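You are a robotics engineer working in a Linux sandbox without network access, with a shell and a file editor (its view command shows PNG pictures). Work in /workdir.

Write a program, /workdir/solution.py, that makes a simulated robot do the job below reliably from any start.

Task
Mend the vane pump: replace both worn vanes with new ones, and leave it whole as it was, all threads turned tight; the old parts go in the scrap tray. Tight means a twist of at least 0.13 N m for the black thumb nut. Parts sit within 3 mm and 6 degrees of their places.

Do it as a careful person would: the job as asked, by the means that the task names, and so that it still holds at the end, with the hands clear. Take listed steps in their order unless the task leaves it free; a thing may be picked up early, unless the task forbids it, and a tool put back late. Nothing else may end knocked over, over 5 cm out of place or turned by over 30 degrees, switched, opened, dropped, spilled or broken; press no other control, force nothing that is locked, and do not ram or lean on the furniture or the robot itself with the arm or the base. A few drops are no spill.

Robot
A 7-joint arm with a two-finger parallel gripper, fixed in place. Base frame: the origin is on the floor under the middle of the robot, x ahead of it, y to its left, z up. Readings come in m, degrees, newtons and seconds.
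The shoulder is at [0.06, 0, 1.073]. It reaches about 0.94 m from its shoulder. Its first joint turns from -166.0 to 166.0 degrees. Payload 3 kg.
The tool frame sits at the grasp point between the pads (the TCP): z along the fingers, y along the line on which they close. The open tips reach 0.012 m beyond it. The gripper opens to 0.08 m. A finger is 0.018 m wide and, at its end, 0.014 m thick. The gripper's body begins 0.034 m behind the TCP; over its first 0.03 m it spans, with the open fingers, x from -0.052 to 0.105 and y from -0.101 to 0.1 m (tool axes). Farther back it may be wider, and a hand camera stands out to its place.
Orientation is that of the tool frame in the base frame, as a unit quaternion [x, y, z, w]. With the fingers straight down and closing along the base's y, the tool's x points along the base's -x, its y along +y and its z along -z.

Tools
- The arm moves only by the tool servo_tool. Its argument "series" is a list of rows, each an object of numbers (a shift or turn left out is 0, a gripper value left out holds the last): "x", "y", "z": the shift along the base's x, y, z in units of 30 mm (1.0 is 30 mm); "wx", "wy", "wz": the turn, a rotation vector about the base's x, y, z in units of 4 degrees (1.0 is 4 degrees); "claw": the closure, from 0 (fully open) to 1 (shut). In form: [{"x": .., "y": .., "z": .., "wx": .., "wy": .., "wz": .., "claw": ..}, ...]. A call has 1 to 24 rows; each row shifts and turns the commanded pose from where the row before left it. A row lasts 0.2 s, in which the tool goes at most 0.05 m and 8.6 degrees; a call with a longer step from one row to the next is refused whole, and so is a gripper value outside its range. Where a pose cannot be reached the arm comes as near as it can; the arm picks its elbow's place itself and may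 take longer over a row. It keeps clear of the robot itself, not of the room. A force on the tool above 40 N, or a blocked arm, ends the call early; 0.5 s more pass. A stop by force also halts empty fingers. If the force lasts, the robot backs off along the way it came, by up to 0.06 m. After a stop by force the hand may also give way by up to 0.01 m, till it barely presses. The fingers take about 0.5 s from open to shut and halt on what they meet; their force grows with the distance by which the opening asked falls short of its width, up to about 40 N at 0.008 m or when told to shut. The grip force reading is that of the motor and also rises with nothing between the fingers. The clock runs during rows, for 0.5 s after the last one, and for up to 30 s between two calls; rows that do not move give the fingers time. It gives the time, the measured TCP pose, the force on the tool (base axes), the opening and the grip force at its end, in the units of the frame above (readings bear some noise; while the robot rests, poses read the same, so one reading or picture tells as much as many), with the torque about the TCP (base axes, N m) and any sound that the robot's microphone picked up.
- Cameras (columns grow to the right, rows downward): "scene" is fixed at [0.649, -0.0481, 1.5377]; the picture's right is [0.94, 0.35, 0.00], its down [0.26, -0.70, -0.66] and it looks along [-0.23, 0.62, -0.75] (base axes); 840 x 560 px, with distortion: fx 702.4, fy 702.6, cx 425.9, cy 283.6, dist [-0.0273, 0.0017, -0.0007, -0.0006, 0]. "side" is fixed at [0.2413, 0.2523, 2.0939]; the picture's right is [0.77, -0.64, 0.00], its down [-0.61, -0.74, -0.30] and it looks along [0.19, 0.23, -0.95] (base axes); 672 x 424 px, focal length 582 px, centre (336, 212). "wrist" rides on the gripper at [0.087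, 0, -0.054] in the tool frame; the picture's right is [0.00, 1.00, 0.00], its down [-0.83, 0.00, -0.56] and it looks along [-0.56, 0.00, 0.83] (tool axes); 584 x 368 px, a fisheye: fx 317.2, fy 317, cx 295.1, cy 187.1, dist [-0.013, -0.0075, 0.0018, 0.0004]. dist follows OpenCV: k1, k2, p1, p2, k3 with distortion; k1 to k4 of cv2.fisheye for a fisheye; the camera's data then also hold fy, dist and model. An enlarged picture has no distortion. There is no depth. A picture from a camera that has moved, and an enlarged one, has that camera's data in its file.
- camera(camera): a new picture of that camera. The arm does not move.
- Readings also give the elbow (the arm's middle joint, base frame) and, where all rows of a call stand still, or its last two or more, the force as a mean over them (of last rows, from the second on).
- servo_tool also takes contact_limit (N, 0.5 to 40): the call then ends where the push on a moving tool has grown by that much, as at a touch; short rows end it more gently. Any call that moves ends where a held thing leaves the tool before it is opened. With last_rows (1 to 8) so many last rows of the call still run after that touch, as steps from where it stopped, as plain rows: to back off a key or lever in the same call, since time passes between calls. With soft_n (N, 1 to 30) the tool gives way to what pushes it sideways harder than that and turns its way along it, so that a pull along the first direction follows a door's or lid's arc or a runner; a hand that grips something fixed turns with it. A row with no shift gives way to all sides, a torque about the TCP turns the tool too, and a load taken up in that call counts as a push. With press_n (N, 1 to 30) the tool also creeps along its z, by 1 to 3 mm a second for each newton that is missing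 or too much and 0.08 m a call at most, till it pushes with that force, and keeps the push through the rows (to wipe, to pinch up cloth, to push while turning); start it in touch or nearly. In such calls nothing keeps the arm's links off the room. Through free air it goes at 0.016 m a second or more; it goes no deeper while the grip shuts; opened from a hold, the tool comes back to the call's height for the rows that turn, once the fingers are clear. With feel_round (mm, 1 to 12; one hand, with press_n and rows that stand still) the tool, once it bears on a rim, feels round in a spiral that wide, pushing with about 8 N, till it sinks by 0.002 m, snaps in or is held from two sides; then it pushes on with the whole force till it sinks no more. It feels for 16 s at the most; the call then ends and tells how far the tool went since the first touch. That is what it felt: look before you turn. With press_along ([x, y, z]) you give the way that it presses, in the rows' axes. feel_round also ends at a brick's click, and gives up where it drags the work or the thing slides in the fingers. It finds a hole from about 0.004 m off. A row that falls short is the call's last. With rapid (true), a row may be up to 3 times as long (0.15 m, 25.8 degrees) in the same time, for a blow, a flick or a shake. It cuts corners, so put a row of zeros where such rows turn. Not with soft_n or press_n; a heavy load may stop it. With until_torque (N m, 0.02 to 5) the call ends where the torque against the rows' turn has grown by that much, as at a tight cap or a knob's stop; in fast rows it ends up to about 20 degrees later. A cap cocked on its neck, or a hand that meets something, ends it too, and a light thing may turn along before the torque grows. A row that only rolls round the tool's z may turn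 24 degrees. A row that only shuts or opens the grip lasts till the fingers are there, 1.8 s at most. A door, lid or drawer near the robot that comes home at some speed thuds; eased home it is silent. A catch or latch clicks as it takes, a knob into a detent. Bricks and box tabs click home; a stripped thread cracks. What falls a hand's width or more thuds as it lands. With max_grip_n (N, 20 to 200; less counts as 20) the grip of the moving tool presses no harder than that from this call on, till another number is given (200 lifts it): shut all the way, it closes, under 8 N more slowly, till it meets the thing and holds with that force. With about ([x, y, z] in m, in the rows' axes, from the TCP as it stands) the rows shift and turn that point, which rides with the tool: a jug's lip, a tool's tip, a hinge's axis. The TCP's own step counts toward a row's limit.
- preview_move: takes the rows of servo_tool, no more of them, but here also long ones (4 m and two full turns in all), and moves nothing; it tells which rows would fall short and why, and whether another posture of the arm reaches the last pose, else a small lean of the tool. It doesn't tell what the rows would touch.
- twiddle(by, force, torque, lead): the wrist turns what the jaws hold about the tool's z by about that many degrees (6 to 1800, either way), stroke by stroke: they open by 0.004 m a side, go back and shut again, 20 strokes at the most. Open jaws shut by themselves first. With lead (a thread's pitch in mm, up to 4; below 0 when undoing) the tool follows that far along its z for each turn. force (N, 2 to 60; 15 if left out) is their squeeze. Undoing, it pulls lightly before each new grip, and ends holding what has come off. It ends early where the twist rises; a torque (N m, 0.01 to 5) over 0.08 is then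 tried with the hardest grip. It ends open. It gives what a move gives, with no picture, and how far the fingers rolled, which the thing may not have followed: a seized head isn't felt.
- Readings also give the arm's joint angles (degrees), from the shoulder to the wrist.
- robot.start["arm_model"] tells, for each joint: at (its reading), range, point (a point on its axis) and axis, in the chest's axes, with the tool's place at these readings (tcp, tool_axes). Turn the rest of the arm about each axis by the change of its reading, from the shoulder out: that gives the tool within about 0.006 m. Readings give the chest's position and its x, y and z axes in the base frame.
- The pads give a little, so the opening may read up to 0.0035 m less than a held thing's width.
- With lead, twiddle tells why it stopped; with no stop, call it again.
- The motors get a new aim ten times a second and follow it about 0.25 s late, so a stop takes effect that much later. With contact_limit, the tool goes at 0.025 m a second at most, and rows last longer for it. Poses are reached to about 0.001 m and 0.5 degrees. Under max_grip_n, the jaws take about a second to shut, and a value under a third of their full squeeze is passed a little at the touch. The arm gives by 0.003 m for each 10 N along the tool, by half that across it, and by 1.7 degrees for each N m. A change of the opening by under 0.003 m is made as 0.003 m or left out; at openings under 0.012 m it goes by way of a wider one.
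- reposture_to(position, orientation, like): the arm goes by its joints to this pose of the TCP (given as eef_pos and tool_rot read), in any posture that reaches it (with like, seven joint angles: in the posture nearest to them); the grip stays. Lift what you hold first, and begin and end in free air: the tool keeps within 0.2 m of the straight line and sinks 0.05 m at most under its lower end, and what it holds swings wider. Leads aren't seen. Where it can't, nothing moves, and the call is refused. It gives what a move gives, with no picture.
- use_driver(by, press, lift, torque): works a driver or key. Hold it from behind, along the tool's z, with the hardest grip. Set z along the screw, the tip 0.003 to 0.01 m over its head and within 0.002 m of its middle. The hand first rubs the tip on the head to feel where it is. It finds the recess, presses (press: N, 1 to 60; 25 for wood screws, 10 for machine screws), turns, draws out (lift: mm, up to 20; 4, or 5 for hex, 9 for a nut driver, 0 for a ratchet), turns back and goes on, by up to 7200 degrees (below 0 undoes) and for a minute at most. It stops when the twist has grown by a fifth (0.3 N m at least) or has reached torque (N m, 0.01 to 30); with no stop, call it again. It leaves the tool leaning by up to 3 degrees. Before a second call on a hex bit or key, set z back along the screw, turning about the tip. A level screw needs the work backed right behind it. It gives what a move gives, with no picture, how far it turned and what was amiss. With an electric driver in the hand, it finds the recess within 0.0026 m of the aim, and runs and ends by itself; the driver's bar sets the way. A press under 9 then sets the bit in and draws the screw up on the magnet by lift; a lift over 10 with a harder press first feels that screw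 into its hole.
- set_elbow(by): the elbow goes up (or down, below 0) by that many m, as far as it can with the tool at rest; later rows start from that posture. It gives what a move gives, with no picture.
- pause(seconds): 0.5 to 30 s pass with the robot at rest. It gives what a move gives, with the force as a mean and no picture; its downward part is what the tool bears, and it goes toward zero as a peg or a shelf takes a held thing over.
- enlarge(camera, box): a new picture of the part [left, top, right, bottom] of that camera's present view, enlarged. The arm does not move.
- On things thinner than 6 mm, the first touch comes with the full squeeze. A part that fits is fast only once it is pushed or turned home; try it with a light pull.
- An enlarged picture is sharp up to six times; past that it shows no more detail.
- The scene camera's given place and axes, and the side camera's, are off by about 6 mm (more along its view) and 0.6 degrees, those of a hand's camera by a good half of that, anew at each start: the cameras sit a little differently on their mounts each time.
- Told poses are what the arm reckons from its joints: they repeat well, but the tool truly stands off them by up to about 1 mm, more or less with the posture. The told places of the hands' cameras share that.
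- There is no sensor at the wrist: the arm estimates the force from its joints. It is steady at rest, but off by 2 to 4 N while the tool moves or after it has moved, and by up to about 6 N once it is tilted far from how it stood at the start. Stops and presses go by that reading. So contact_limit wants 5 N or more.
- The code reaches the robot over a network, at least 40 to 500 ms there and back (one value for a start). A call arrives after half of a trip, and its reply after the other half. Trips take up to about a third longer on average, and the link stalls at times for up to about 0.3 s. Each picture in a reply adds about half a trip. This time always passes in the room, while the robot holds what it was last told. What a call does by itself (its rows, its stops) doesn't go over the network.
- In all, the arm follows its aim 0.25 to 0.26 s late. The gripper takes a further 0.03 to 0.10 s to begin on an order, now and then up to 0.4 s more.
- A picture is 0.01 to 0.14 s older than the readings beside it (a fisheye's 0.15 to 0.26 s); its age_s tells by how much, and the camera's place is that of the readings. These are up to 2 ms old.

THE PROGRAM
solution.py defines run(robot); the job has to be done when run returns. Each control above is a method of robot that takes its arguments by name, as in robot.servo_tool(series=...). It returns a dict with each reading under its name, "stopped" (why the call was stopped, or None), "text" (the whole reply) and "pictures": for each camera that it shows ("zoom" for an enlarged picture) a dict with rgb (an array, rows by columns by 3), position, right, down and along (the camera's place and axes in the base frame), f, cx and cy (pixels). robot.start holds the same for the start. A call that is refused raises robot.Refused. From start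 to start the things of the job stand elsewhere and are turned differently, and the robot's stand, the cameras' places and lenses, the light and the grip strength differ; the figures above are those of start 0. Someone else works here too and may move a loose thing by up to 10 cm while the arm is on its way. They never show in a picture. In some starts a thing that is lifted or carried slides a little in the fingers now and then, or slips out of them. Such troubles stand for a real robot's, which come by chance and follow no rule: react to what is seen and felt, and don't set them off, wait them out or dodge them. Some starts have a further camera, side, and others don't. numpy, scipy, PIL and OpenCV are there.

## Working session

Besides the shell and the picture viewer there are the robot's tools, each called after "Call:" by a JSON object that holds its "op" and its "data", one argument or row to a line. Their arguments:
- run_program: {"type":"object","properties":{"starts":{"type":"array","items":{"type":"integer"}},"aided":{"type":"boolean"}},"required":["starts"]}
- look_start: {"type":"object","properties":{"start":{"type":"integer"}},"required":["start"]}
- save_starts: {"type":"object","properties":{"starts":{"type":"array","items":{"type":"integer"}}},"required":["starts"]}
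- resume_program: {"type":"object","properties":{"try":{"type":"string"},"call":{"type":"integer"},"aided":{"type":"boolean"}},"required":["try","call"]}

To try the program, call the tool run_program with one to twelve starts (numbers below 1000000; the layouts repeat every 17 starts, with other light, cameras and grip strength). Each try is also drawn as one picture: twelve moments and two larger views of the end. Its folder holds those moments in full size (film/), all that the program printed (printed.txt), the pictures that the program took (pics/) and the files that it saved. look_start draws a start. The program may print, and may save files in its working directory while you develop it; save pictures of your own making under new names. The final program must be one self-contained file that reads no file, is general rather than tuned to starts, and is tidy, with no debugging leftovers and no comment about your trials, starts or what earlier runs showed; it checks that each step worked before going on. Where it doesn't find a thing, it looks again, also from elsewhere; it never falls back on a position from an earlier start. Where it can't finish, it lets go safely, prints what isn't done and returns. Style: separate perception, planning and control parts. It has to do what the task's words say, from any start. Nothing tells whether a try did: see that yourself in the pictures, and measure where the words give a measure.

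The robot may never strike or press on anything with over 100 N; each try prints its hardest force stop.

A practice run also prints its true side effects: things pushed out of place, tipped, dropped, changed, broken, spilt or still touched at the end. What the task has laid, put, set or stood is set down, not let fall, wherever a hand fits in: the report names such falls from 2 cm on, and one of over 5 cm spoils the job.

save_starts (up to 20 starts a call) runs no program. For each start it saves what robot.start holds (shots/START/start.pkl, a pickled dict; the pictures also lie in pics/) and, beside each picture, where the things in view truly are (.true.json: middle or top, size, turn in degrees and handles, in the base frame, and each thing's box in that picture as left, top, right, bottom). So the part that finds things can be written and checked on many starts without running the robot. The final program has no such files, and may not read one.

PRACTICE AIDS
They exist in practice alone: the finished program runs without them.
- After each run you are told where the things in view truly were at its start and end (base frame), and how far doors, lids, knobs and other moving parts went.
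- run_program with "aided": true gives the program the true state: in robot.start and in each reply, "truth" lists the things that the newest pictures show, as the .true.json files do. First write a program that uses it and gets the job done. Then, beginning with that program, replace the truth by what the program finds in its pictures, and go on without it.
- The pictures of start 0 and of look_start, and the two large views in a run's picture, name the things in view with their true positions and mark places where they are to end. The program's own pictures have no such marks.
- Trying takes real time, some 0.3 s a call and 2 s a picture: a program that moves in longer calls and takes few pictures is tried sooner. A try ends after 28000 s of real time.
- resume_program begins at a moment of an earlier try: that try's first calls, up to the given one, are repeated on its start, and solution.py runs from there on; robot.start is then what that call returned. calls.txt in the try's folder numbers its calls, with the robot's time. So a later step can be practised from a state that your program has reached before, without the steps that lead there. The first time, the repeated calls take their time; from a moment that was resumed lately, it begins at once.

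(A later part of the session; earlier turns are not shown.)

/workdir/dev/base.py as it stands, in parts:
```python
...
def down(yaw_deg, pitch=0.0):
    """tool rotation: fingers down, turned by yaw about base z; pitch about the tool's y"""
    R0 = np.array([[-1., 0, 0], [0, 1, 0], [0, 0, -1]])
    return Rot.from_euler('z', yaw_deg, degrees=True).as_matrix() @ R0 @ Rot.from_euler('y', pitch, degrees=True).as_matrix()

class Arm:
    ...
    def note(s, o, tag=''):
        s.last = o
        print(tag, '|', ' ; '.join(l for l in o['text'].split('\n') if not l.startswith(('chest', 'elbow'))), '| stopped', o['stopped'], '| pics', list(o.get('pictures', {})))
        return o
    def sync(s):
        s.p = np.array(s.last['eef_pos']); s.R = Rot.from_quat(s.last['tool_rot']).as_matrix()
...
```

Call:
{"op": "run_program", "data": {
  "starts": [3],
  "aided": true
}}

```text
start 3: the program ran to its end; ended at 187 s after 16 calls; force stops 0; side effects: vp nut is still touched; picture: runs/003_start3/film.png
truly, at the start (base frame, m): stator ring middle [0.513, 0.513, 0.771], turned -45.0 degrees; end cover middle [0.513, 0.513, 0.795], turned -45.0 degrees; oil baffle middle [0.513, 0.513, 0.801], turned -45.0 degrees; new vane middle [0.756, 0.368, 0.759], turned -45.0 degrees; new vane middle [0.793, 0.332, 0.759], turned -45.0 degrees; black thumb nut middle [0.483, 0.542, 0.808], turned -45.0 degrees; black thumb nut middle [0.542, 0.483, 0.808], turned -45.0 degrees; scrap tray top [0.349, 0.715, 0.744], turned -24.0 degrees
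truly, at the end (base frame, m): stator ring middle [0.513, 0.513, 0.771], turned -45.0 degrees; end cover middle [0.513, 0.513, 0.795], turned -45.0 degrees; oil baffle middle [0.513, 0.513, 0.801], turned -45.0 degrees; new vane middle [0.756, 0.368, 0.759], turned -45.0 degrees; new vane middle [0.793, 0.332, 0.759], turned -45.0 degrees; black thumb nut middle [0.483, 0.542, 0.808], turned -45.0 degrees; black thumb nut middle [0.542, 0.483, 0.82], turned 72.0 degrees; scrap tray top [0.349, 0.715, 0.744], turned -24.0 degrees; vane pump leaflet middle [0.663, 0.759, 0.873], turned -39.0 degrees; scrap tray middle [0.349, 0.715, 0.752], turned -24.0 degrees
.8] ; joints allow a turn about the tool's z of: [230.0, -150.0] | stopped None | pics []
move | t: 10.9 ; eef_pos: [0.542, 0.4837, 0.8226] ; tool_rot: [0.925, -0.38, 0.0, 0.0] ; contact_force: [-0.9, -1.3, 0.4] ; mean force: [-0.97, -1.22, 0.35] ; ft_torque: [0.21, -0.13, 0.07] ; finger_gap: 0.036 ; grasp_force: 0.1 ; joint angles: [27.4, 44.1, 20.4, 94.4, -20.1, 45.1, -78.6] ; joints allow a turn about the tool's z of: [230.0, -150.0] | stopped None | pics []
twiddle | t: 73.2 ; eef_pos: [0.5429, 0.4829, 0.8255] ; tool_rot: [0.735, 0.678, 0.001, 0.006] ; contact_force: [-2.4, -2.3, 0.5] ; mean force: [-2.4, -2.31, 0.47] ; ft_torque: [0.11, -0.08, 0.06] ; finger_gap: 0.0342 ; grasp_force: 0.1 ; joint angles: [8.6, 53.3, 44.6, 92.5, -45.4, 53.6, -195.2] ; fingers rolled: -850.0 ; strokes: 6 | stopped None | pics []
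[{'name': 'black thumb nut', 'centre': [0.483, 0.542, 0.808], 'size': [0.022, 0.022, 0.024], 'yaw': -45.0, 'tilt': 0, 'foot_top_z': [0.796, 0.82]}, {'name': 'black thumb nut', 'centre': [0.542, 0.483, 0.811], 'size': [0.022, 0.022, 0.024], 'yaw': 83.0, 'tilt': 0, 'foot_top_z': [0.799, 0.823]}]
twiddle | t: 144.0 ; eef_pos: [0.5426, 0.4829, 0.8297] ; tool_rot: [0.733, 0.68, 0.005, 0.006] ; contact_force: [-1.6, -1.2, 2.5] ; mean force: [-1.62, -1.16, 2.47] ; ft_torque: [0.05, -0.05, 0.05] ; finger_gap: 0.0342 ; grasp_force: 0.0 ; joint angles: [7.8, 53.1, 45.5, 93.1, -46.1, 53.4, -195.2] ; fingers rolled: -900.0 ; strokes: 6 | stopped None | pics []
[{'name': 'black thumb nut', 'centre': [0.483, 0.542, 0.808], 'size': [0.022, 0.022, 0.024], 'yaw': -45.0, 'tilt': 0, 'foot_top_z': [0.796, 0.82]}, {'name': 'black thumb nut', 'centre': [0.542, 0.483, 0.813], 'size': [0.022, 0.022, 0.024], 'yaw': -101.0, 'tilt': 0, 'foot_top_z': [0.801, 0.825]}]
twiddle | t: 186.8 ; eef_pos: [0.542, 0.4835, 0.8358] ; tool_rot: [0.732, 0.681, 0.006, 0.005] ; contact_force: [-1.2, -2.1, 0.4] ; ft_torque: [0.19, -0.15, -0.08] ; finger_gap: 0.0209 ; grasp_force: 18.1 ; joint angles: [7.4, 52.6, 46.1, 93.3, -46.0, 53.9, -195.4] ; fingers rolled: -540.0 ; strokes: 4 ; stopped: it has come off its thread and is still held | stopped it has come off its thread and is still held | pics []
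[{'name': 'black thumb nut', 'centre': [0.483, 0.542, 0.808], 'size': [0.022, 0.022, 0.024], 'yaw': -45.0, 'tilt': 0, 'foot_top_z': [0.796, 0.82]}, {'name': 'black thumb nut', 'centre': [0.542, 0.483, 0.82], 'size': [0.022, 0.022, 0.024], 'yaw': 72.0, 'tilt': 1, 'foot_top_z': [0.807, 0.832]}]
```

```bash
cd /workdir; cat > dev/mont.py <<'EOF'
import sys,cv2,numpy as np,glob
# usage: mont.py out cols size files...
out,cols,size=sys.argv[1],int(sys.argv[2]),int(sys.argv[3]); fs=sys.argv[4:]
ims=[]
for f in fs:
    i=cv2.imread(f); s=size/max(i.shape[:2]); i=cv2.resize(i,None,fx=s,fy=s,interpolation=cv2.INTER_AREA if s<1 else cv2.INTER_CUBIC)
    cv2.putText(i,f.split('/')[-1][:-4],(4,14),cv2.FONT_HERSHEY_SIMPLEX,.45,(0,255,255),1); ims.append(i)
h=max(i.shape[0] for i in ims); w=max(i.shape[1] for i in ims)
ims=[cv2.copyMakeBorder(i,0,h-i.shape[0],0,w-i.shape[1],cv2.BORDER_CONSTANT) for i in ims]
while len(ims)%cols: ims.append(np.zeros_like(ims[0]))
cv2.imwrite(out,np.vstack([np.hstack(ims[k:k+cols]) for k in range(0,len(ims),cols)]))
EOF
python3 dev/mont.py tmp/a.png 3 560 runs/003_start3/pics/*zoom.png; head -c 1500 runs/003_start3/printed.txt
```

```text
move | t: 4.4 ; eef_pos: [0.5412, 0.484, 0.9496] ; tool_rot: [0.923, -0.384, 0.0, 0.0] ; contact_force: [-1.4, -2.8, -0.7] ; mean force: [-1.06, -2.03, -0.31] ; ft_torque: [0.26, -0.1, 0.04] ; finger_gap: 0.08 ; grasp_force: 0.0 ; joint angles: [25.2, 32.6, 23.9, 93.6, -15.1, 57.1, -81.0] ; joints allow a turn about the tool's z of: [220.0, -140.0] | stopped None | pics []
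move | t: 6.9 ; eef_pos: [0.5412, 0.4839, 0.9497] ; tool_rot: [0.923, -0.384, 0.0, 0.0] ; contact_force: [-1.3, -2.8, -0.6] ; mean force: [-1.39, -2.76, -0.65] ; ft_torque: [0.25, -0.1, 0.03] ; finger_gap: 0.0 ; grasp_force: 29.6 ; joint angles: [25.2, 32.5, 23.9, 93.6, -15.0, 57.1, -80.9] ; joints allow a turn about the tool's z of: [220.0, -140.0] | stopped None | pics []
move | t: 9.0 ; eef_pos: [0.5427, 0.4825, 0.8495] ; tool_rot: [0.923, -0.384, 0.0, 0.0] ; contact_force: [-0.5, -3.8, 0.4] ; mean force: [-0.48, -2.44, 0.42] ; ft_torque: [0.39, 0.0, 0.01] ; finger_gap: 0.036 ; grasp_force: 0.0 ; joint angles: [26.7, 41.3, 21.2, 95.0, -18.9, 47.3, -78.8] ; joints allow a turn about the tool's z of: [230.0, -150.0] | stopped None | pics []
move | t: 10.9 ; eef_pos: [0.542, 0.4837, 0.8226] ; tool_rot: [0.925, -0.38, 0.0, 0.0] ; contact_force: [-0.9, -1.3, 0.4] ; mean force: [-0.97, -1.22, 0.35] ; ft_torque: [0.21, -0.13, 0.07] ; finger_gap: 0.036 ; grasp_force: 0.1 ; joint angles: [27.4, 44.1, 20.4, 94.4, -20.1, 45.1, -78.6] ; joints allow a turn about the tool's z of: [230.0, -150.0] | stopped None | pics
```

View /workdir/tmp/a.png

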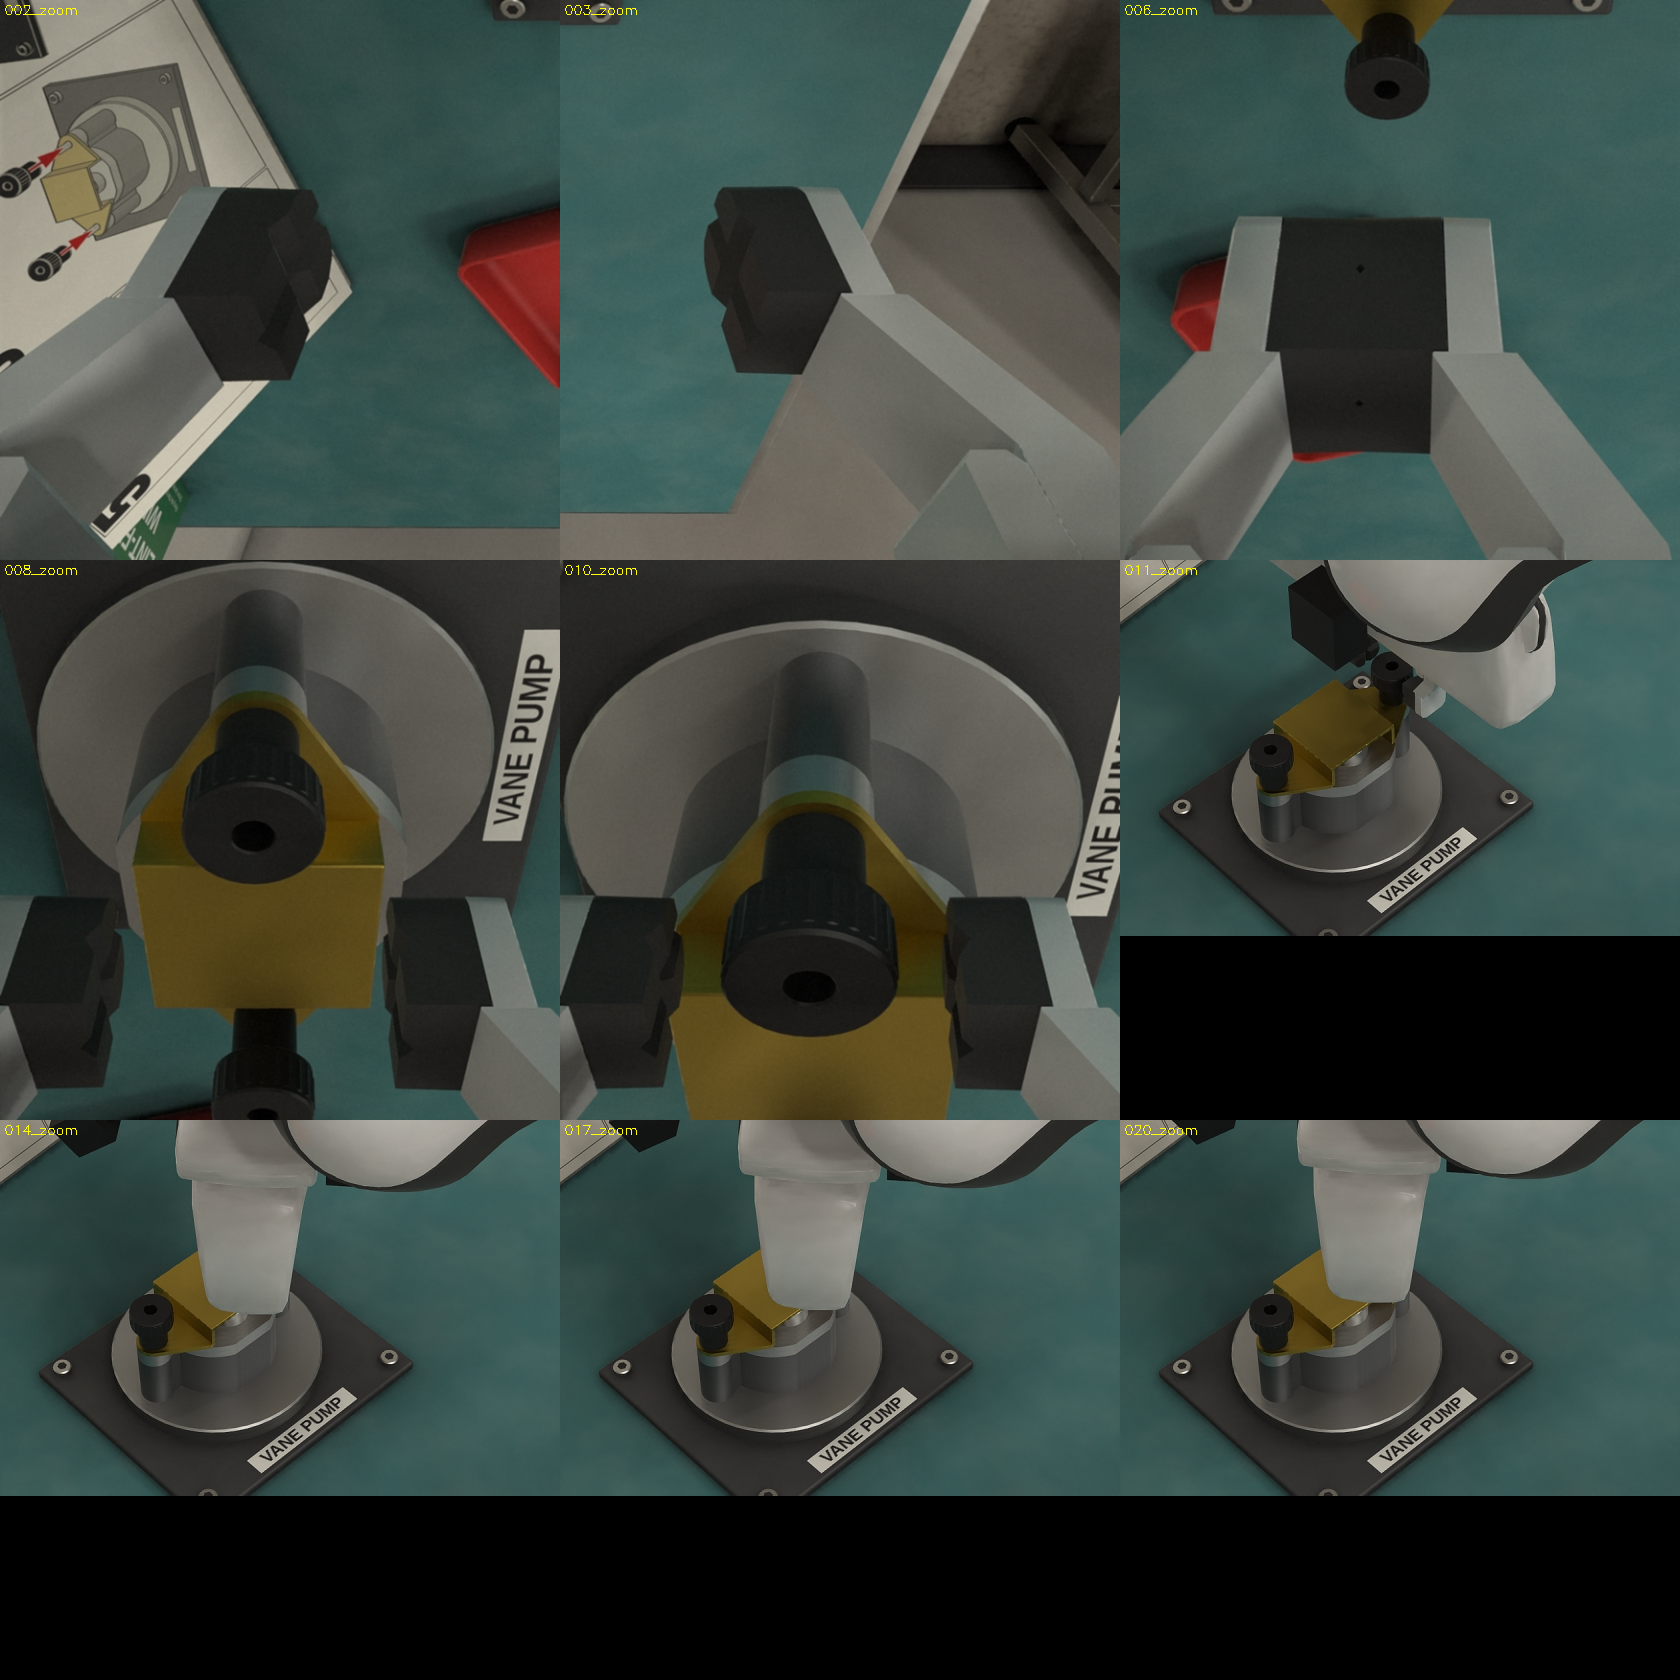

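```bash
cd /workdir; cat > dev/ortho0.py <<'EOF'
import pickle,json,glob,cv2,numpy as np
def proj(p,X):
    Rc=np.array([p['right'],p['down'],p['along']]); q=(X-p['position'])@Rc.T
    x=q[...,0]/q[...,2]; y=q[...,1]/q[...,2]
    return np.stack([p['f']*x+p['cx'],p['f']*y+p['cy']],-1)
ims=[]
for i in range(17):
    s=pickle.load(open(f'shots/{i}/start.pkl','rb'))
    t=[t for t in json.load(open(f'shots/{i}/pics/000_scene.true.json'))['things'] if t['name']=='oil baffle'][0]
    c=np.array(t['centre']); c[2]=.74
    u=np.array([.7071,-.7071,0]); v=np.array([.7071,.7071,0])
    U,V=np.meshgrid(np.arange(-.45,.50,.0017),np.arange(.35,-.30,-.0017))
    X=c+U[...,None]*u+V[...,None]*v
    p=s['pictures']['side']; m=proj(p,X).astype(np.float32)
    im=cv2.remap(p['rgb'][...,::-1],m[...,0],m[...,1],cv2.INTER_LINEAR)
    for k in range(-4,5):
        for j in range(-2,4): cv2.circle(im,(int((k*.1+.45)/.0017),int((.35-j*.1)/.0017)),1,(0,255,255),-1)
    cv2.putText(im,f'{i} r={np.hypot(c[0]-.06,c[1]):.2f}',(5,20),0,.6,(0,255,255),2)
    ims.append(im)
ims.append(np.zeros_like(im))
cv2.imwrite('tmp/a.png',np.vstack([np.hstack(ims[k:k+3]) for k in range(0,18,3)]))
EOF
python3 dev/ortho0.py
```

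```text
(no output)
```

View /workdir/tmp/a.png

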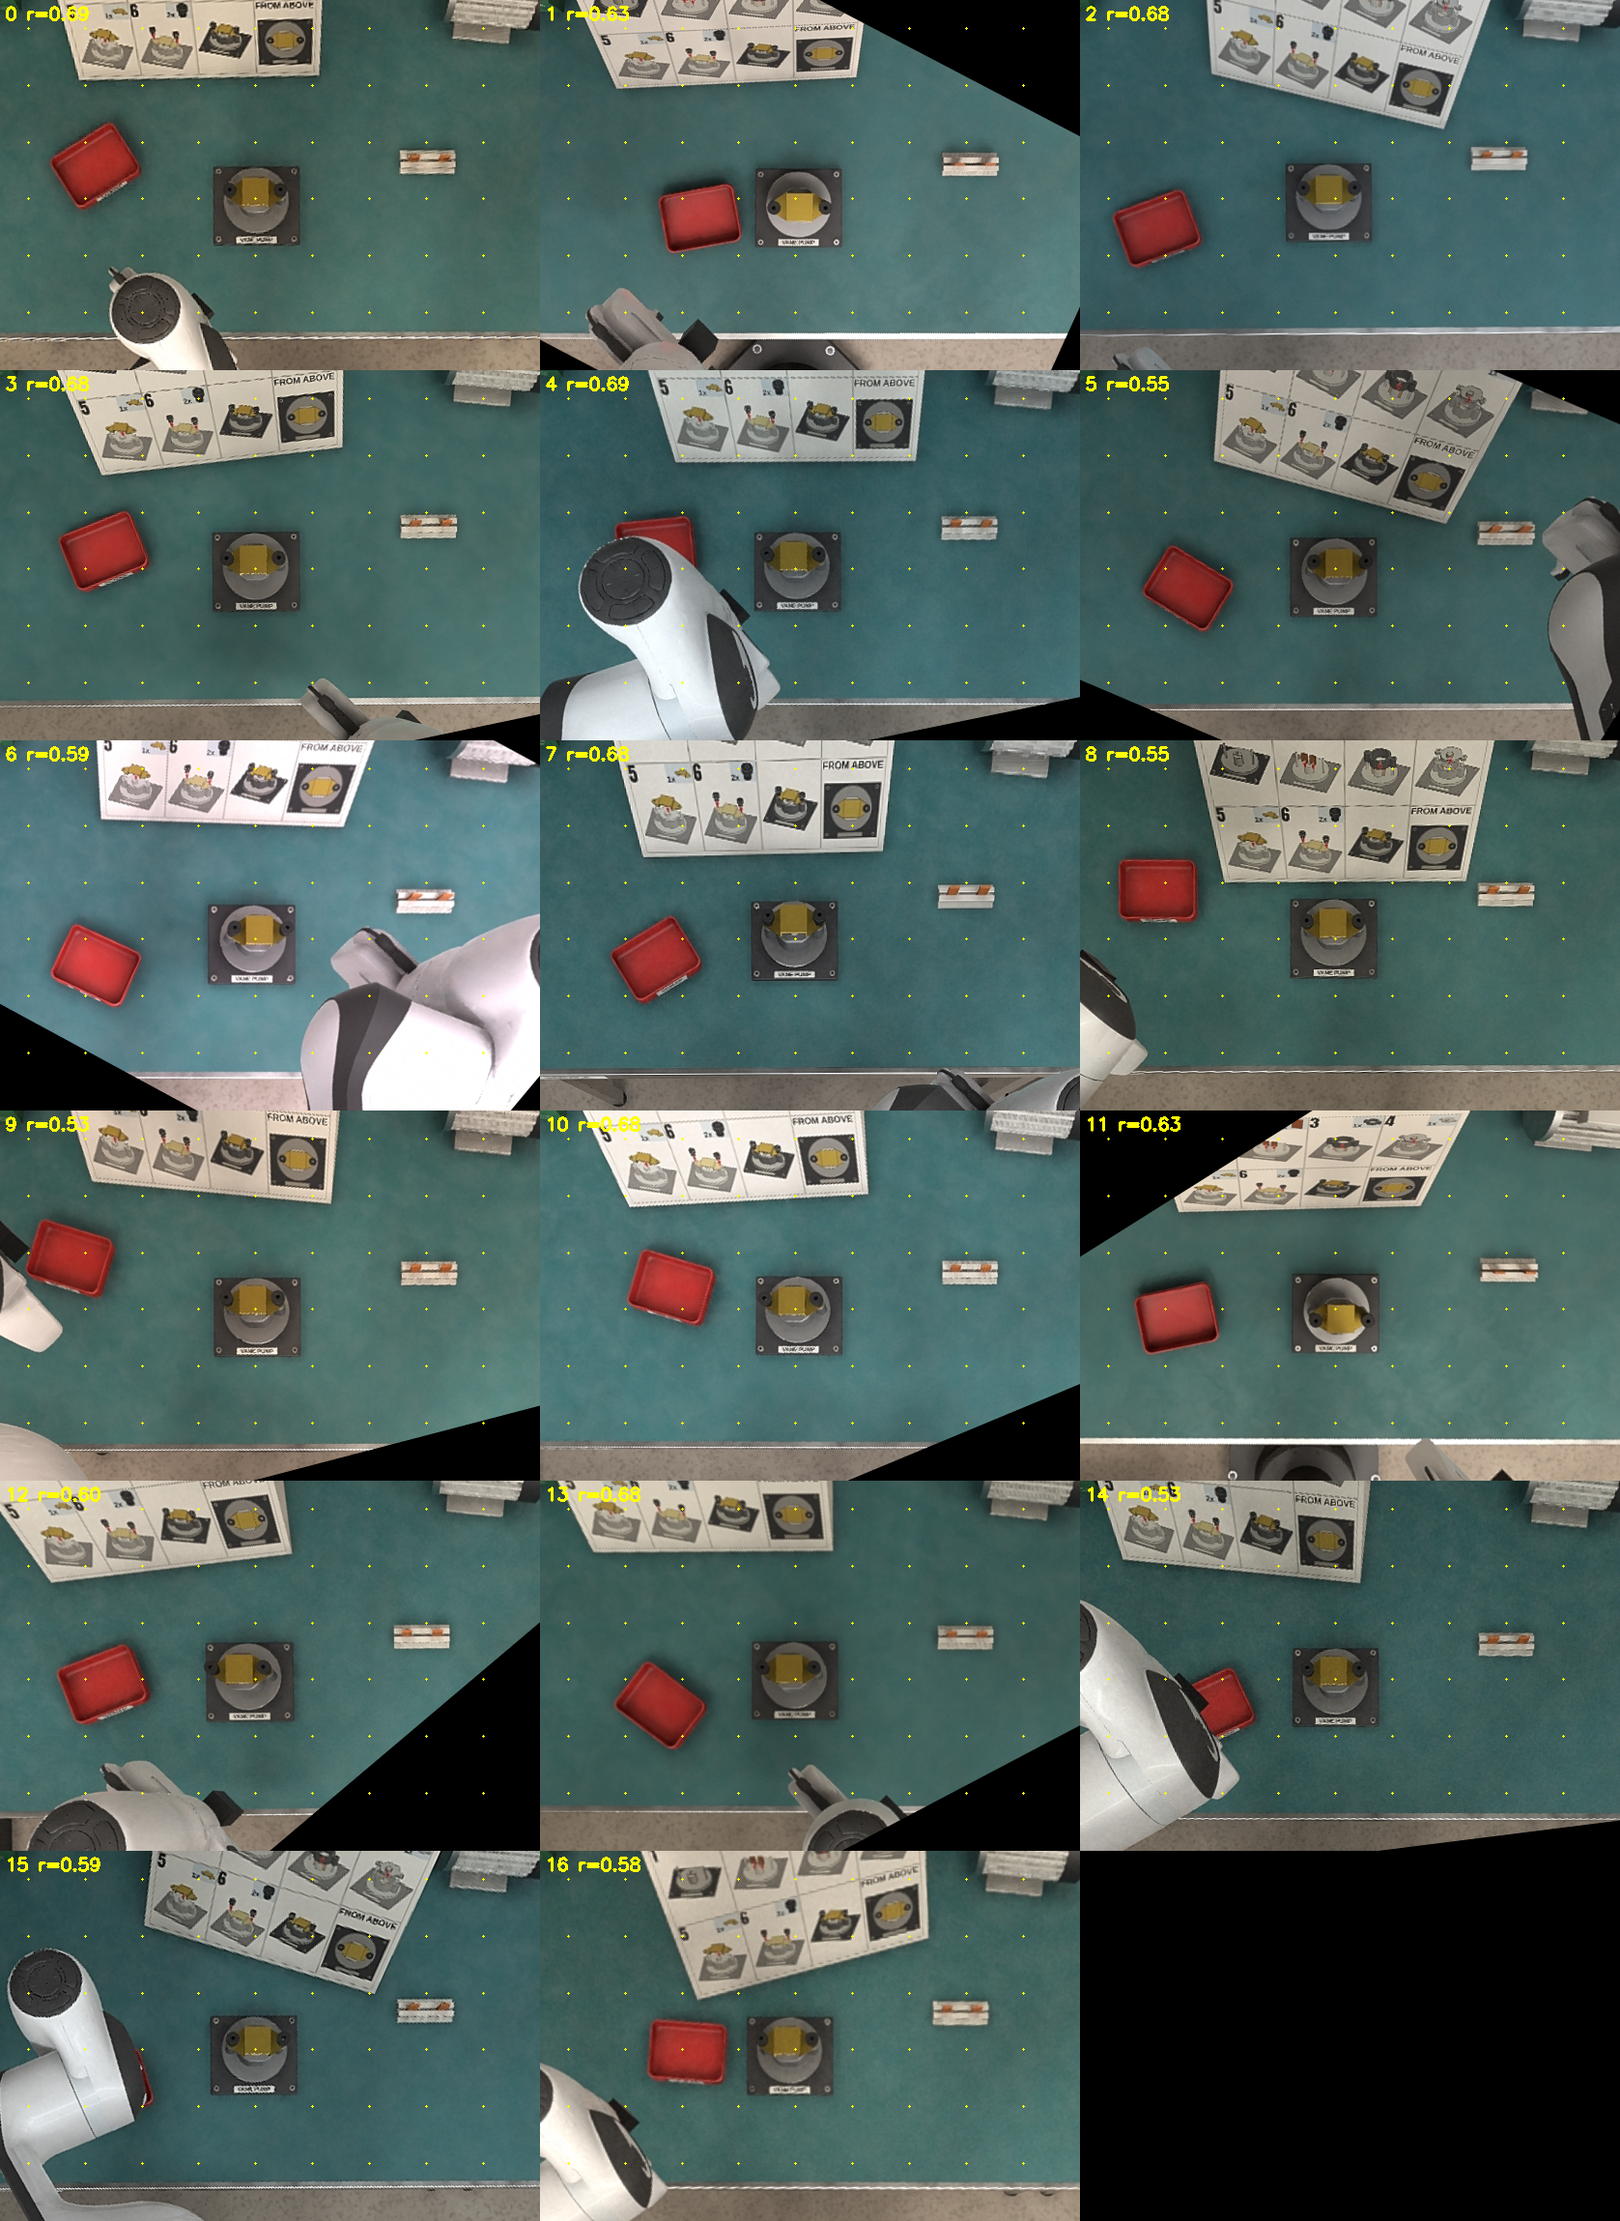

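```bash
cd /workdir; cat >> dev/base.py <<'EOF'

class Arm2(Arm):
    """keeps the commanded pose"""
    def __init__(s, robot):
        Arm.__init__(s, robot); s.log = []
    def go(s, p=None, R=None, claw=None, step=0.03, rstep=8.0, hold=0, tag='go', **kw):
        p = s.p if p is None else np.array(p, float); R = s.R if R is None else R
        d = p - s.p; w = Rot.from_matrix(R @ s.R.T).as_rotvec(degrees=True)
        n = max(1, int(np.ceil(max(np.linalg.norm(d) / step, np.linalg.norm(w) / rstep))))
        rows = []
        for i in range(n):
            row = dict(x=d[0] / n / .03, y=d[1] / n / .03, z=d[2] / n / .03, wx=w[0] / n / 4, wy=w[1] / n / 4, wz=w[2] / n / 4)
            row = {k: float(v) for k, v in row.items()}
            if claw is not None: row['claw'] = claw
            rows.append(row)
        rows += [dict(x=0.)] * hold
        while rows:
            o = s.note(s.r.servo_tool(series=rows[:24], **kw), tag); rows = rows[24:]
            if o['stopped']: s.sync(); return o
        s.p, s.R = p, R
        e = np.array(o['eef_pos']) - p; er = Rot.from_matrix(Rot.from_quat(o['tool_rot']).as_matrix() @ R.T).as_rotvec(degrees=True)
        print('      err mm', np.round(e * 1e3, 1), 'deg', np.round(er, 2))
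        return o
    def rp(s, p, R, like=None):
        kw = {} if like is None else dict(like=[float(x) for x in like])
        o = s.note(s.r.reposture_to(position=[float(x) for x in p], orientation=[float(x) for x in Rot.from_matrix(R).as_quat()], **kw), 'reposture')
        s.p, s.R = np.array(p, float), R
        return o
    def shot(s, name, box=None, cam='wrist'):
        o = s.r.camera(camera=cam) if box is None else s.r.enlarge(camera=cam, box=box)
        pic = o['pictures']['zoom' if box is not None else cam]
        s.log.append(dict(name=name, pic=pic, pos=s.last['eef_pos'], rot=s.last['tool_rot'], q=s.last['joint angles'], gap=s.last['finger_gap'], truth=o.get('truth'), keys=list(o)))
        pickle.dump(s.log, open('shots.pkl', 'wb'))
        return o
EOF
cat > dev/e3.py <<'EOF'
def run(robot):
    a = Arm2(robot)
    c = np.array([0.51265,0.51265,0.0]); u=np.array([.70711,-.70711,0]); v=np.array([.70711,.70711,0]); Z=np.array([0,0,1.])
    P = lambda U,V,z: c+u*U+v*V+Z*z
    R = down(135)
    def tr(o): print('   TRUTH', [(t['name'],t.get('centre'),t['yaw'],t.get('tilt'),t['size']) for t in o['truth']])
    a.go(a.p+Z*0.04, step=0.01)
    a.rp(P(.042,0,.88), R, like=[45,40,0,95,0,45,-90])
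    a.shot('nut_in_hand',[195,140,395,340])
    a.go(P(.13,-.07,.87)); a.go(P(.13,-.07,.78))
    a.go(P(.13,-.07,.76), contact_limit=6, step=0.003)
    a.go(claw=0.5, hold=2); a.go(a.p+Z*.03); tr(a.shot('nut_table',[195,100,395,300]))
    a.go(P(.13,-.07,.88))
    # calibration ring of views
    for yaw in (45,135,225):
        a.go(P(0,0,.88), down(yaw), claw=0.0, hold=2)
        a.shot(f'cal{yaw}',[135,0,455,320])
    a.go(P(-.042,0,.86), down(135), claw=0.55, hold=1)
    a.go(P(-.042,0,.8225), step=.01, hold=1)
    # own strokes
    def roll(deg, dz, claw=None, per=24, **kw):
        n=int(np.ceil(abs(deg)/per)); rows=[dict(wz=deg/n/4, z=dz/n/.03) for _ in range(n)]
        if claw is not None: rows=[dict(claw=claw)]+rows
        o=a.note(robot.servo_tool(series=rows, **kw),'roll')
        a.p=a.p+Z*dz; a.R=Rot.from_euler('z',deg,degrees=True).as_matrix()@a.R
        return o
    roll(-120,0)
    for k in range(11):
        roll(240,0.00067,claw=1.0,max_grip_n=25)
        if k>=8:
            a.go(a.p+Z*.002,hold=3); tr(a.shot('pull',[195,140,395,340])); a.go(a.p-Z*.002,hold=1)
        if k<10: roll(-240,0,claw=0.62)
    a.go(a.p+Z*0.04, step=0.01, contact_limit=12)
    a.go(R=down(135))
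    tr(a.shot('nut2_in_hand',[195,140,395,340]))
EOF
cat dev/base.py dev/e3.py > solution.py
```

```text
(no output)
```

Call:
{"op": "resume_program", "data": {
  "try": "003_start3",
  "call": 15,
  "aided": true
}}

```text
start 3: the program ran to its end; ended at 303 s after 52 calls; force stops 0; side effects: vp nut is still touched; picture: runs/004_start3/film.png
truly, at the start (base frame, m): stator ring middle [0.513, 0.513, 0.771], turned -45.0 degrees; end cover middle [0.513, 0.513, 0.795], turned -45.0 degrees; oil baffle middle [0.513, 0.513, 0.801], turned -45.0 degrees; new vane middle [0.756, 0.368, 0.759], turned -45.0 degrees; new vane middle [0.793, 0.332, 0.759], turned -45.0 degrees; black thumb nut middle [0.483, 0.542, 0.808], turned -45.0 degrees; black thumb nut middle [0.542, 0.483, 0.808], turned -45.0 degrees; scrap tray top [0.349, 0.715, 0.744], turned -24.0 degrees
truly, at the end (base frame, m): stator ring middle [0.513, 0.513, 0.771], turned -45.0 degrees; end cover middle [0.513, 0.513, 0.795], turned -45.0 degrees; oil baffle middle [0.513, 0.513, 0.801], turned -45.0 degrees; new vane middle [0.756, 0.368, 0.759], turned -45.0 degrees; new vane middle [0.793, 0.332, 0.759], turned -45.0 degrees; black thumb nut middle [0.482, 0.542, 0.856], turned -43.0 degrees; black thumb nut middle [0.544, 0.388, 0.75], turned -108.0 degrees; scrap tray top [0.349, 0.715, 0.744], turned -24.0 degrees; scrap tray middle [0.349, 0.715, 0.752], turned -24.0 degrees; vane pump leaflet middle [0.663, 0.759, 0.873], turned -39.0 degrees
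 0, [0.102, 0.059, 0.018]), ('oil baffle', [0.513, 0.513, 0.801], -45.0, 0, [0.102, 0.046, 0.014]), ('new vane', [0.756, 0.368, 0.759], -45.0, 0, [0.017, 0.004, 0.029]), ('new vane', [0.793, 0.332, 0.759], -45.0, 0, [0.017, 0.004, 0.029]), ('black thumb nut', [0.482, 0.542, 0.817], 77.0, 3, [0.022, 0.022, 0.024]), ('black thumb nut', [0.544, 0.388, 0.75], -108.0, 76, [0.022, 0.022, 0.024]), ('scrap tray', None, -24.0, None, [0.124, 0.094]), ('scrap tray', [0.349, 0.715, 0.752], -24.0, 0, [0.13, 0.1, 0.025]), ('vane pump leaflet', [0.663, 0.759, 0.873], -39.0, 0, [0.42, 0.193, 0.265])]
go | t: 296.5 ; eef_pos: [0.4827, 0.5423, 0.833] ; tool_rot: [0.793, 0.609, -0.002, -0.002] ; contact_force: [-1.2, -0.2, 1.0] ; ft_torque: [0.01, 0.01, -0.08] ; finger_gap: 0.0212 ; grasp_force: 22.1 ; joint angles: [27.2, 46.3, 29.5, 92.6, -27.9, 48.8, -187.2] ; joints allow a turn about the tool's z of: [350.0, -30.0] | stopped None | pics []
      err mm [-0.3 -0.   3.1] deg [0.04 0.32 0.05]
go | t: 298.7 ; eef_pos: [0.4826, 0.5426, 0.8724] ; tool_rot: [0.793, 0.609, -0.002, -0.002] ; contact_force: [-0.9, -2.7, 0.5] ; ft_torque: [0.29, -0.02, 0.01] ; finger_gap: 0.0212 ; grasp_force: 22.3 ; joint angles: [25.9, 42.7, 31.4, 92.9, -26.3, 52.2, -188.0] ; joints allow a turn about the tool's z of: [350.0, -30.0] | stopped None | pics []
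      err mm [-0.4  0.3  2.5] deg [0.04 0.32 0.05]
go | t: 302.6 ; eef_pos: [0.4829, 0.5425, 0.8733] ; tool_rot: [0.924, -0.382, 0.0, 0.0] ; contact_force: [0.4, -2.1, 2.0] ; ft_torque: [0.09, 0.13, 0.04] ; finger_gap: 0.0212 ; grasp_force: 22.3 ; joint angles: [45.0, 37.8, 8.3, 94.0, -6.8, 48.6, -79.0] ; joints allow a turn about the tool's z of: [230.0, -150.0] | stopped None | pics []
      err mm [-0.1  0.2  3.4] deg [0.   0.   0.08]
   TRUTH [('stator ring', [0.513, 0.513, 0.771], -45.0, 0, [0.102, 0.059, 0.03]), ('end cover', [0.513, 0.513, 0.795], -45.0, 0, [0.102, 0.059, 0.018]), ('oil baffle', [0.513, 0.513, 0.801], -45.0, 0, [0.102, 0.046, 0.014]), ('new vane', [0.756, 0.368, 0.759], -45.0, 0, [0.017, 0.004, 0.029]), ('new vane', [0.793, 0.332, 0.759], -45.0, 0, [0.017, 0.004, 0.029]), ('black thumb nut', [0.482, 0.542, 0.856], -43.0, 3, [0.022, 0.022, 0.024]), ('black thumb nut', [0.544, 0.388, 0.75], -108.0, 76, [0.022, 0.022, 0.024]), ('scrap tray', None, -24.0, None, [0.124, 0.094]), ('scrap tray', [0.349, 0.715, 0.752], -24.0, 0, [0.13, 0.1, 0.025]), ('vane pump leaflet', [0.663, 0.759, 0.873], -39.0, 0, [0.42, 0.193, 0.265])]
```

```bash
cd /workdir; cat > dev/pp.py <<'EOF'
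import sys,re
for l in open(sys.argv[1]):
    l=l.rstrip()
    if 'TRUTH' in l:
        l='   TRUTH '+' '.join(m for m in re.findall(r"\('[^)]*\)",l) if re.search(sys.argv[2] if len(sys.argv)>2 else 'nut',m))
    l=re.sub(r' ; joints allow[^|]*','',l); l=re.sub(r'\| pics.*','',l); l=l.replace('| stopped None','')
    l=re.sub(r' ; tool_rot: \[[^]]*\]','',l); l=re.sub(r' ; joint angles: \[[^]]*\]','',l) if len(sys.argv)<4 else l
    l=l.replace('contact_force','F').replace('ft_torque','T').replace('finger_gap','gap').replace('grasp_force','g').replace('eef_pos','p').replace('mean force','mF').replace(', ',',')
    print(l)
EOF
python3 dev/pp.py runs/004_start3/printed.txt; python3 dev/mont.py tmp/a.png 4 420 runs/004_start3/pics/*zoom.png
```

```text
go | t: 188.5 ; p: [0.5422,0.483,0.8762] ; F: [-1.3,-0.3,0.6] ; T: [-0.01,-0.01,-0.11] ; gap: 0.0206 ; g: 37.5 
      err mm [ 0.3 -0.5  0.3] deg [-0.01 -0.16  0.16]
reposture | t: 191.9 ; p: [0.5422,0.4827,0.8801] ; F: [-1.8,0.4,1.7] ; T: [-0.07,-0.12,-0.01] ; gap: 0.0206 ; g: 37.3  
go | t: 193.7 ; p: [0.5549,0.371,0.8704] ; F: [-0.2,-0.5,2.1] ; T: [0.03,-0.01,-0.06] ; gap: 0.0 ; g: 29.0| stopped stopped in row 4: the held thing left the tool; the commanded pose is now the measured one 
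go | t: 195.1 ; p: [0.5552,0.3716,0.7803] ; F: [-0.4,-2.2,2.2] ; T: [0.17,0.0,0.0] ; gap: 0.0 ; g: 29.6 
      err mm [0.1 0.4 0.3] deg [-0.11  0.04 -0.  ]
go | t: 197.2 ; p: [0.5553,0.3719,0.7673] ; F: [-1.2,-0.7,3.5] ; T: [0.12,-0.06,-0.05] ; gap: 0.0 ; g: 29.4| stopped stopped in row 7: the force on the tool changed by as much as was asked; the commanded pose now lies on the row's line,as far along as the tool got 
go | t: 198.6 ; p: [0.5553,0.3719,0.7672] ; F: [-0.4,-0.9,1.3] ; mF: [-0.46,-0.86,1.55] ; T: [0.13,0.0,-0.06] ; gap: 0.04 ; g: 0.0 
      err mm [ 0.   0.  -0.1] deg [0. 0. 0.]
go | t: 199.6 ; p: [0.5548,0.3709,0.7967] ; F: [-1.2,-3.5,0.9] ; T: [0.34,-0.02,-0.03] ; gap: 0.04 ; g: 0.0 
      err mm [-0.5 -1.  -0.6] deg [0. 0. 0.]
   TRUTH ('black thumb nut',[0.483,0.542,0.808],-45.0,0,[0.022,0.022,0.024]) ('black thumb nut',[0.544,0.388,0.75],-108.0,76,[0.022,0.022,0.024])
go | t: 201.1 ; p: [0.5543,0.3705,0.8792] ; F: [0.1,-2.2,-0.1] ; T: [0.12,0.02,0.05] ; gap: 0.04 ; g: 0.1 
      err mm [-0.8 -0.7 -0.8] deg [ 0.    0.   -0.15]
go | t: 204.6 ; p: [0.5124,0.5122,0.8796] ; F: [-1.0,-1.3,0.9] ; mF: [-0.77,-1.52,0.9] ; T: [0.15,-0.07,0.02] ; gap: 0.08 ; g: 0.1 
      err mm [-0.3 -0.5 -0.4] deg [-0.11 -0.04 -0.33]
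go | t: 208.2 ; p: [0.5126,0.5123,0.8797] ; F: [-1.2,-2.0,0.7] ; mF: [-1.18,-1.91,0.93] ; T: [0.16,-0.01,-0.01] ; gap: 0.08 ; g: 0.1 
      err mm [-0.1 -0.4 -0.3] deg [-0.04 -0.11 -0.13]
go | t: 211.9 ; p: [0.5127,0.5123,0.8801] ; F: [-0.2,-2.3,0.5] ; mF: [-0.44,-2.25,0.61] ; T: [0.18,0.05,-0.04] ; gap: 0.08 ; g: 0.1 
      err mm [ 0.  -0.4  0.1] deg [ 0.15 -0.06  0.03]
go | t: 215.4 ; p: [0.4825,0.5429,0.8588] ; F: [-0.3,0.0,0.3] ; T: [0.04,0.03,0.04] ; gap: 0.036 ; g: 0.1 
      err mm [-0.5  0.6 -1.2] deg [ 0.17 -0.19 -0.03]
go | t: 217.0 ; p: [0.4827,0.5424,0.8216] ; F: [-1.2,-0.2,0.9] ; T: [-0.01,-0.04,0.06] ; gap: 0.036 ; g: 0.1 
      err mm [-0.3  0.1 -0.9] deg [ 0.17 -0.19 -0.03]
roll | t: 218.7 ; p: [0.4828,0.5427,0.8219] ; F: [-0.9,-1.9,1.9] ; T: [0.2,0.06,-0.03] ; gap: 0.036 ; g: 0.2 
roll | t: 222.3 ; p: [0.4835,0.5429,0.8227] ; F: [4.0,-1.9,1.7] ; T: [0.09,0.15,-0.06] ; gap: 0.0212 ; g: 22.3 
roll | t: 225.4 ; p: [0.4822,0.5428,0.8221] ; F: [-1.3,-1.2,0.4] ; T: [0.14,0.08,-0.04] ; gap: 0.0302 ; g: 0.0 
roll | t: 228.6 ; p: [0.4834,0.543,0.823] ; F: [2.0,-0.4,1.5] ; T: [0.07,-0.02,0.01] ; gap: 0.0212 ; g: 22.5 
roll | t: 231.7 ; p: [0.4826,0.5426,0.824] ; F: [-1.0,-1.8,1.2] ; T: [0.21,-0.07,0.0] ; gap: 0.0302 ; g: 0.1 
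roll | t: 235.1 ; p: [0.4835,0.5431,0.8248] ; F: [1.9,-1.6,0.5] ; T: [0.23,0.01,0.02] ; gap: 0.0212 ; g: 22.7 
roll | t: 238.3 ; p: [0.4827,0.5425,0.8251] ; F: [-0.1,-2.8,0.7] ; T: [0.3,0.06,-0.11] ; gap: 0.0302 ; g: 0.1 
roll | t: 241.9 ; p: [0.4835,0.5432,0.8252] ; F: [2.9,-3.5,0.4] ; T: [0.34,-0.18,-0.05] ; gap: 0.0212 ; g: 22.3 
roll | t: 245.0 ; p: [0.4822,0.5425,0.8257] ; F: [-1.0,-1.3,3.0] ; T: [0.17,-0.05,-0.03] ; gap: 0.0302 ; g: 0.1 
roll | t: 248.2 ; p: [0.4835,0.5432,0.8265] ; F: [2.0,1.3,2.1] ; T: [0.02,-0.13,-0.05] ; gap: 0.0212 ; g: 22.2 
roll | t: 251.7 ; p: [0.4821,0.5423,0.8264] ; F: [-1.1,-1.4,0.8] ; T: [0.15,-0.02,-0.06] ; gap: 0.0302 ; g: 0.0 
roll | t: 255.2 ; p: [0.4835,0.5435,0.827] ; F: [3.4,3.0,0.7] ; T: [-0.01,-0.04,-0.11] ; gap: 0.0212 ; g: 22.7 
roll | t: 258.6 ; p: [0.4825,0.5424,0.828] ; F: [-2.2,-1.9,1.7] ; T: [0.23,-0.13,-0.04] ; gap: 0.0302 ; g: 0.1 
roll | t: 261.9 ; p: [0.4834,0.5433,0.8285] ; F: [2.8,1.4,1.3] ; T: [0.13,-0.21,0.0] ; gap: 0.0212 ; g: 22.6 
roll | t: 265.3 ; p: [0.4823,0.5424,0.8287] ; F: [0.9,-0.6,2.6] ; T: [0.09,0.17,-0.08] ; gap: 0.0302 ; g: 0.1 
roll | t: 268.6 ; p: [0.4836,0.5431,0.8294] ; F: [4.1,1.5,1.2] ; T: [0.17,0.03,-0.01] ; gap: 0.0212 ; g: 21.8 
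roll | t: 272.1 ; p: [0.4828,0.5419,0.8302] ; F: [-1.1,-0.2,-0.8] ; T: [0.12,0.05,-0.14] ; gap: 0.0302 ; g: 0.1 
roll | t: 275.3 ; p: [0.4828,0.5431,0.8318] ; F: [2.0,-1.5,0.4] ; T: [0.28,0.05,-0.01] ; gap: 0.0212 ; g: 22.0 
go | t: 276.8 ; p: [0.4827,0.543,0.8331] ; F: [1.6,-2.0,1.9] ; mF: [1.78,-1.89,1.68] ; T: [0.1,-0.12,0.03] ; gap: 0.0212 ; g: 22.3 
      err mm [-0.3  0.7  2.6] deg [ 0.05 -0.25  0.05]
   TRUTH ('black thumb nut',[0.482,0.542,0.817],-40.0,0,[0.022,0.022,0.024]) ('black thumb nut',[0.544,0.388,0.75],-108.0,76,[0.022,0.022,0.024])
go | t: 278.0 ; p: [0.4828,0.5428,0.8314] ; F: [-0.6,-0.8,4.2] ; T: [0.07,-0.01,0.02] ; gap: 0.0212 ; g: 22.1 
      err mm [-0.2  0.5  2.9] deg [-0.02 -0.16 -0.11]
roll | t: 281.1 ; p: [0.4827,0.5426,0.8311] ; F: [0.6,-0.5,1.3] ; T: [0.05,0.2,-0.09] ; gap: 0.0302 ; g: 0.1 
roll | t: 284.5 ; p: [0.4834,0.5422,0.8324] ; F: [3.5,-1.2,1.5] ; T: [0.21,-0.16,-0.01] ; gap: 0.0212 ; g: 22.1 
go | t: 286.0 ; p: [0.483,0.542,0.8333] ; F: [1.9,-1.9,-0.2] ; mF: [2.09,-1.82,-0.34] ; T: [0.11,-0.17,-0.02] ; gap: 0.0212 ; g: 22.2 
      err mm [ 0.  -0.3  2.1] deg [0.02 0.16 0.21]
   TRUTH ('black thumb nut',[0.482,0.542,0.817],-161.0,4,[0.022,0.022,0.024]) ('black thumb nut',[0.544,0.388,0.75],-108.0,76,[0.022,0.022,0.024])
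go | t: 287.3 ; p: [0.4829,0.5425,0.8317] ; F: [-0.9,-2.4,2.1] ; T: [0.25,-0.12,-0.09] ; gap: 0.0212 ; g: 22.4 
      err mm [-0.1  0.2  2.5] deg [-0.05  0.25 -0.11]
roll | t: 290.1 ; p: [0.4827,0.5426,0.8318] ; F: [-1.6,-1.4,1.4] ; T: [0.13,-0.02,0.05] ; gap: 0.0302 ; g: 0.1 
roll | t: 293.6 ; p: [0.4829,0.5421,0.8328] ; F: [0.4,-0.2,1.1] ; T: [0.12,0.04,-0.02] ; gap: 0.0212 ; g: 22.0 
go | t: 295.2 ; p: [0.4829,0.5424,0.8346] ; F: [-0.9,-0.9,1.6] ; mF: [-0.7,-0.96,1.74] ; T: [0.06,-0.02,0.02] ; gap: 0.0212 ; g: 22.0 
      err mm [-0.1  0.1  2.7] deg [0.04 0.32 0.05]
   TRUTH ('black thumb nut',[0.482,0.542,0.817],77.0,3,[0.022,0.022,0.024]) ('black thumb nut',[0.544,0.388,0.75],-108.0,76,[0.022,0.022,0.024])
go | t: 296.5 ; p: [0.4827,0.5423,0.833] ; F: [-1.2,-0.2,1.0] ; T: [0.01,0.01,-0.08] ; gap: 0.0212 ; g: 22.1 
      err mm [-0.3 -0.   3.1] deg [0.04 0.32 0.05]
go | t: 298.7 ; p: [0.4826,0.5426,0.8724] ; F: [-0.9,-2.7,0.5] ; T: [0.29,-0.02,0.01] ; gap: 0.0212 ; g: 22.3 
      err mm [-0.4  0.3  2.5] deg [0.04 0.32 0.05]
go | t: 302.6 ; p: [0.4829,0.5425,0.8733] ; F: [0.4,-2.1,2.0] ; T: [0.09,0.13,0.04] ; gap: 0.0212 ; g: 22.3 
      err mm [-0.1  0.2  3.4] deg [0.   0.   0.08]
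   TRUTH ('black thumb nut',[0.482,0.542,0.856],-43.0,3,[0.022,0.022,0.024]) ('black thumb nut',[0.544,0.388,0.75],-108.0,76,[0.022,0.022,0.024])
```

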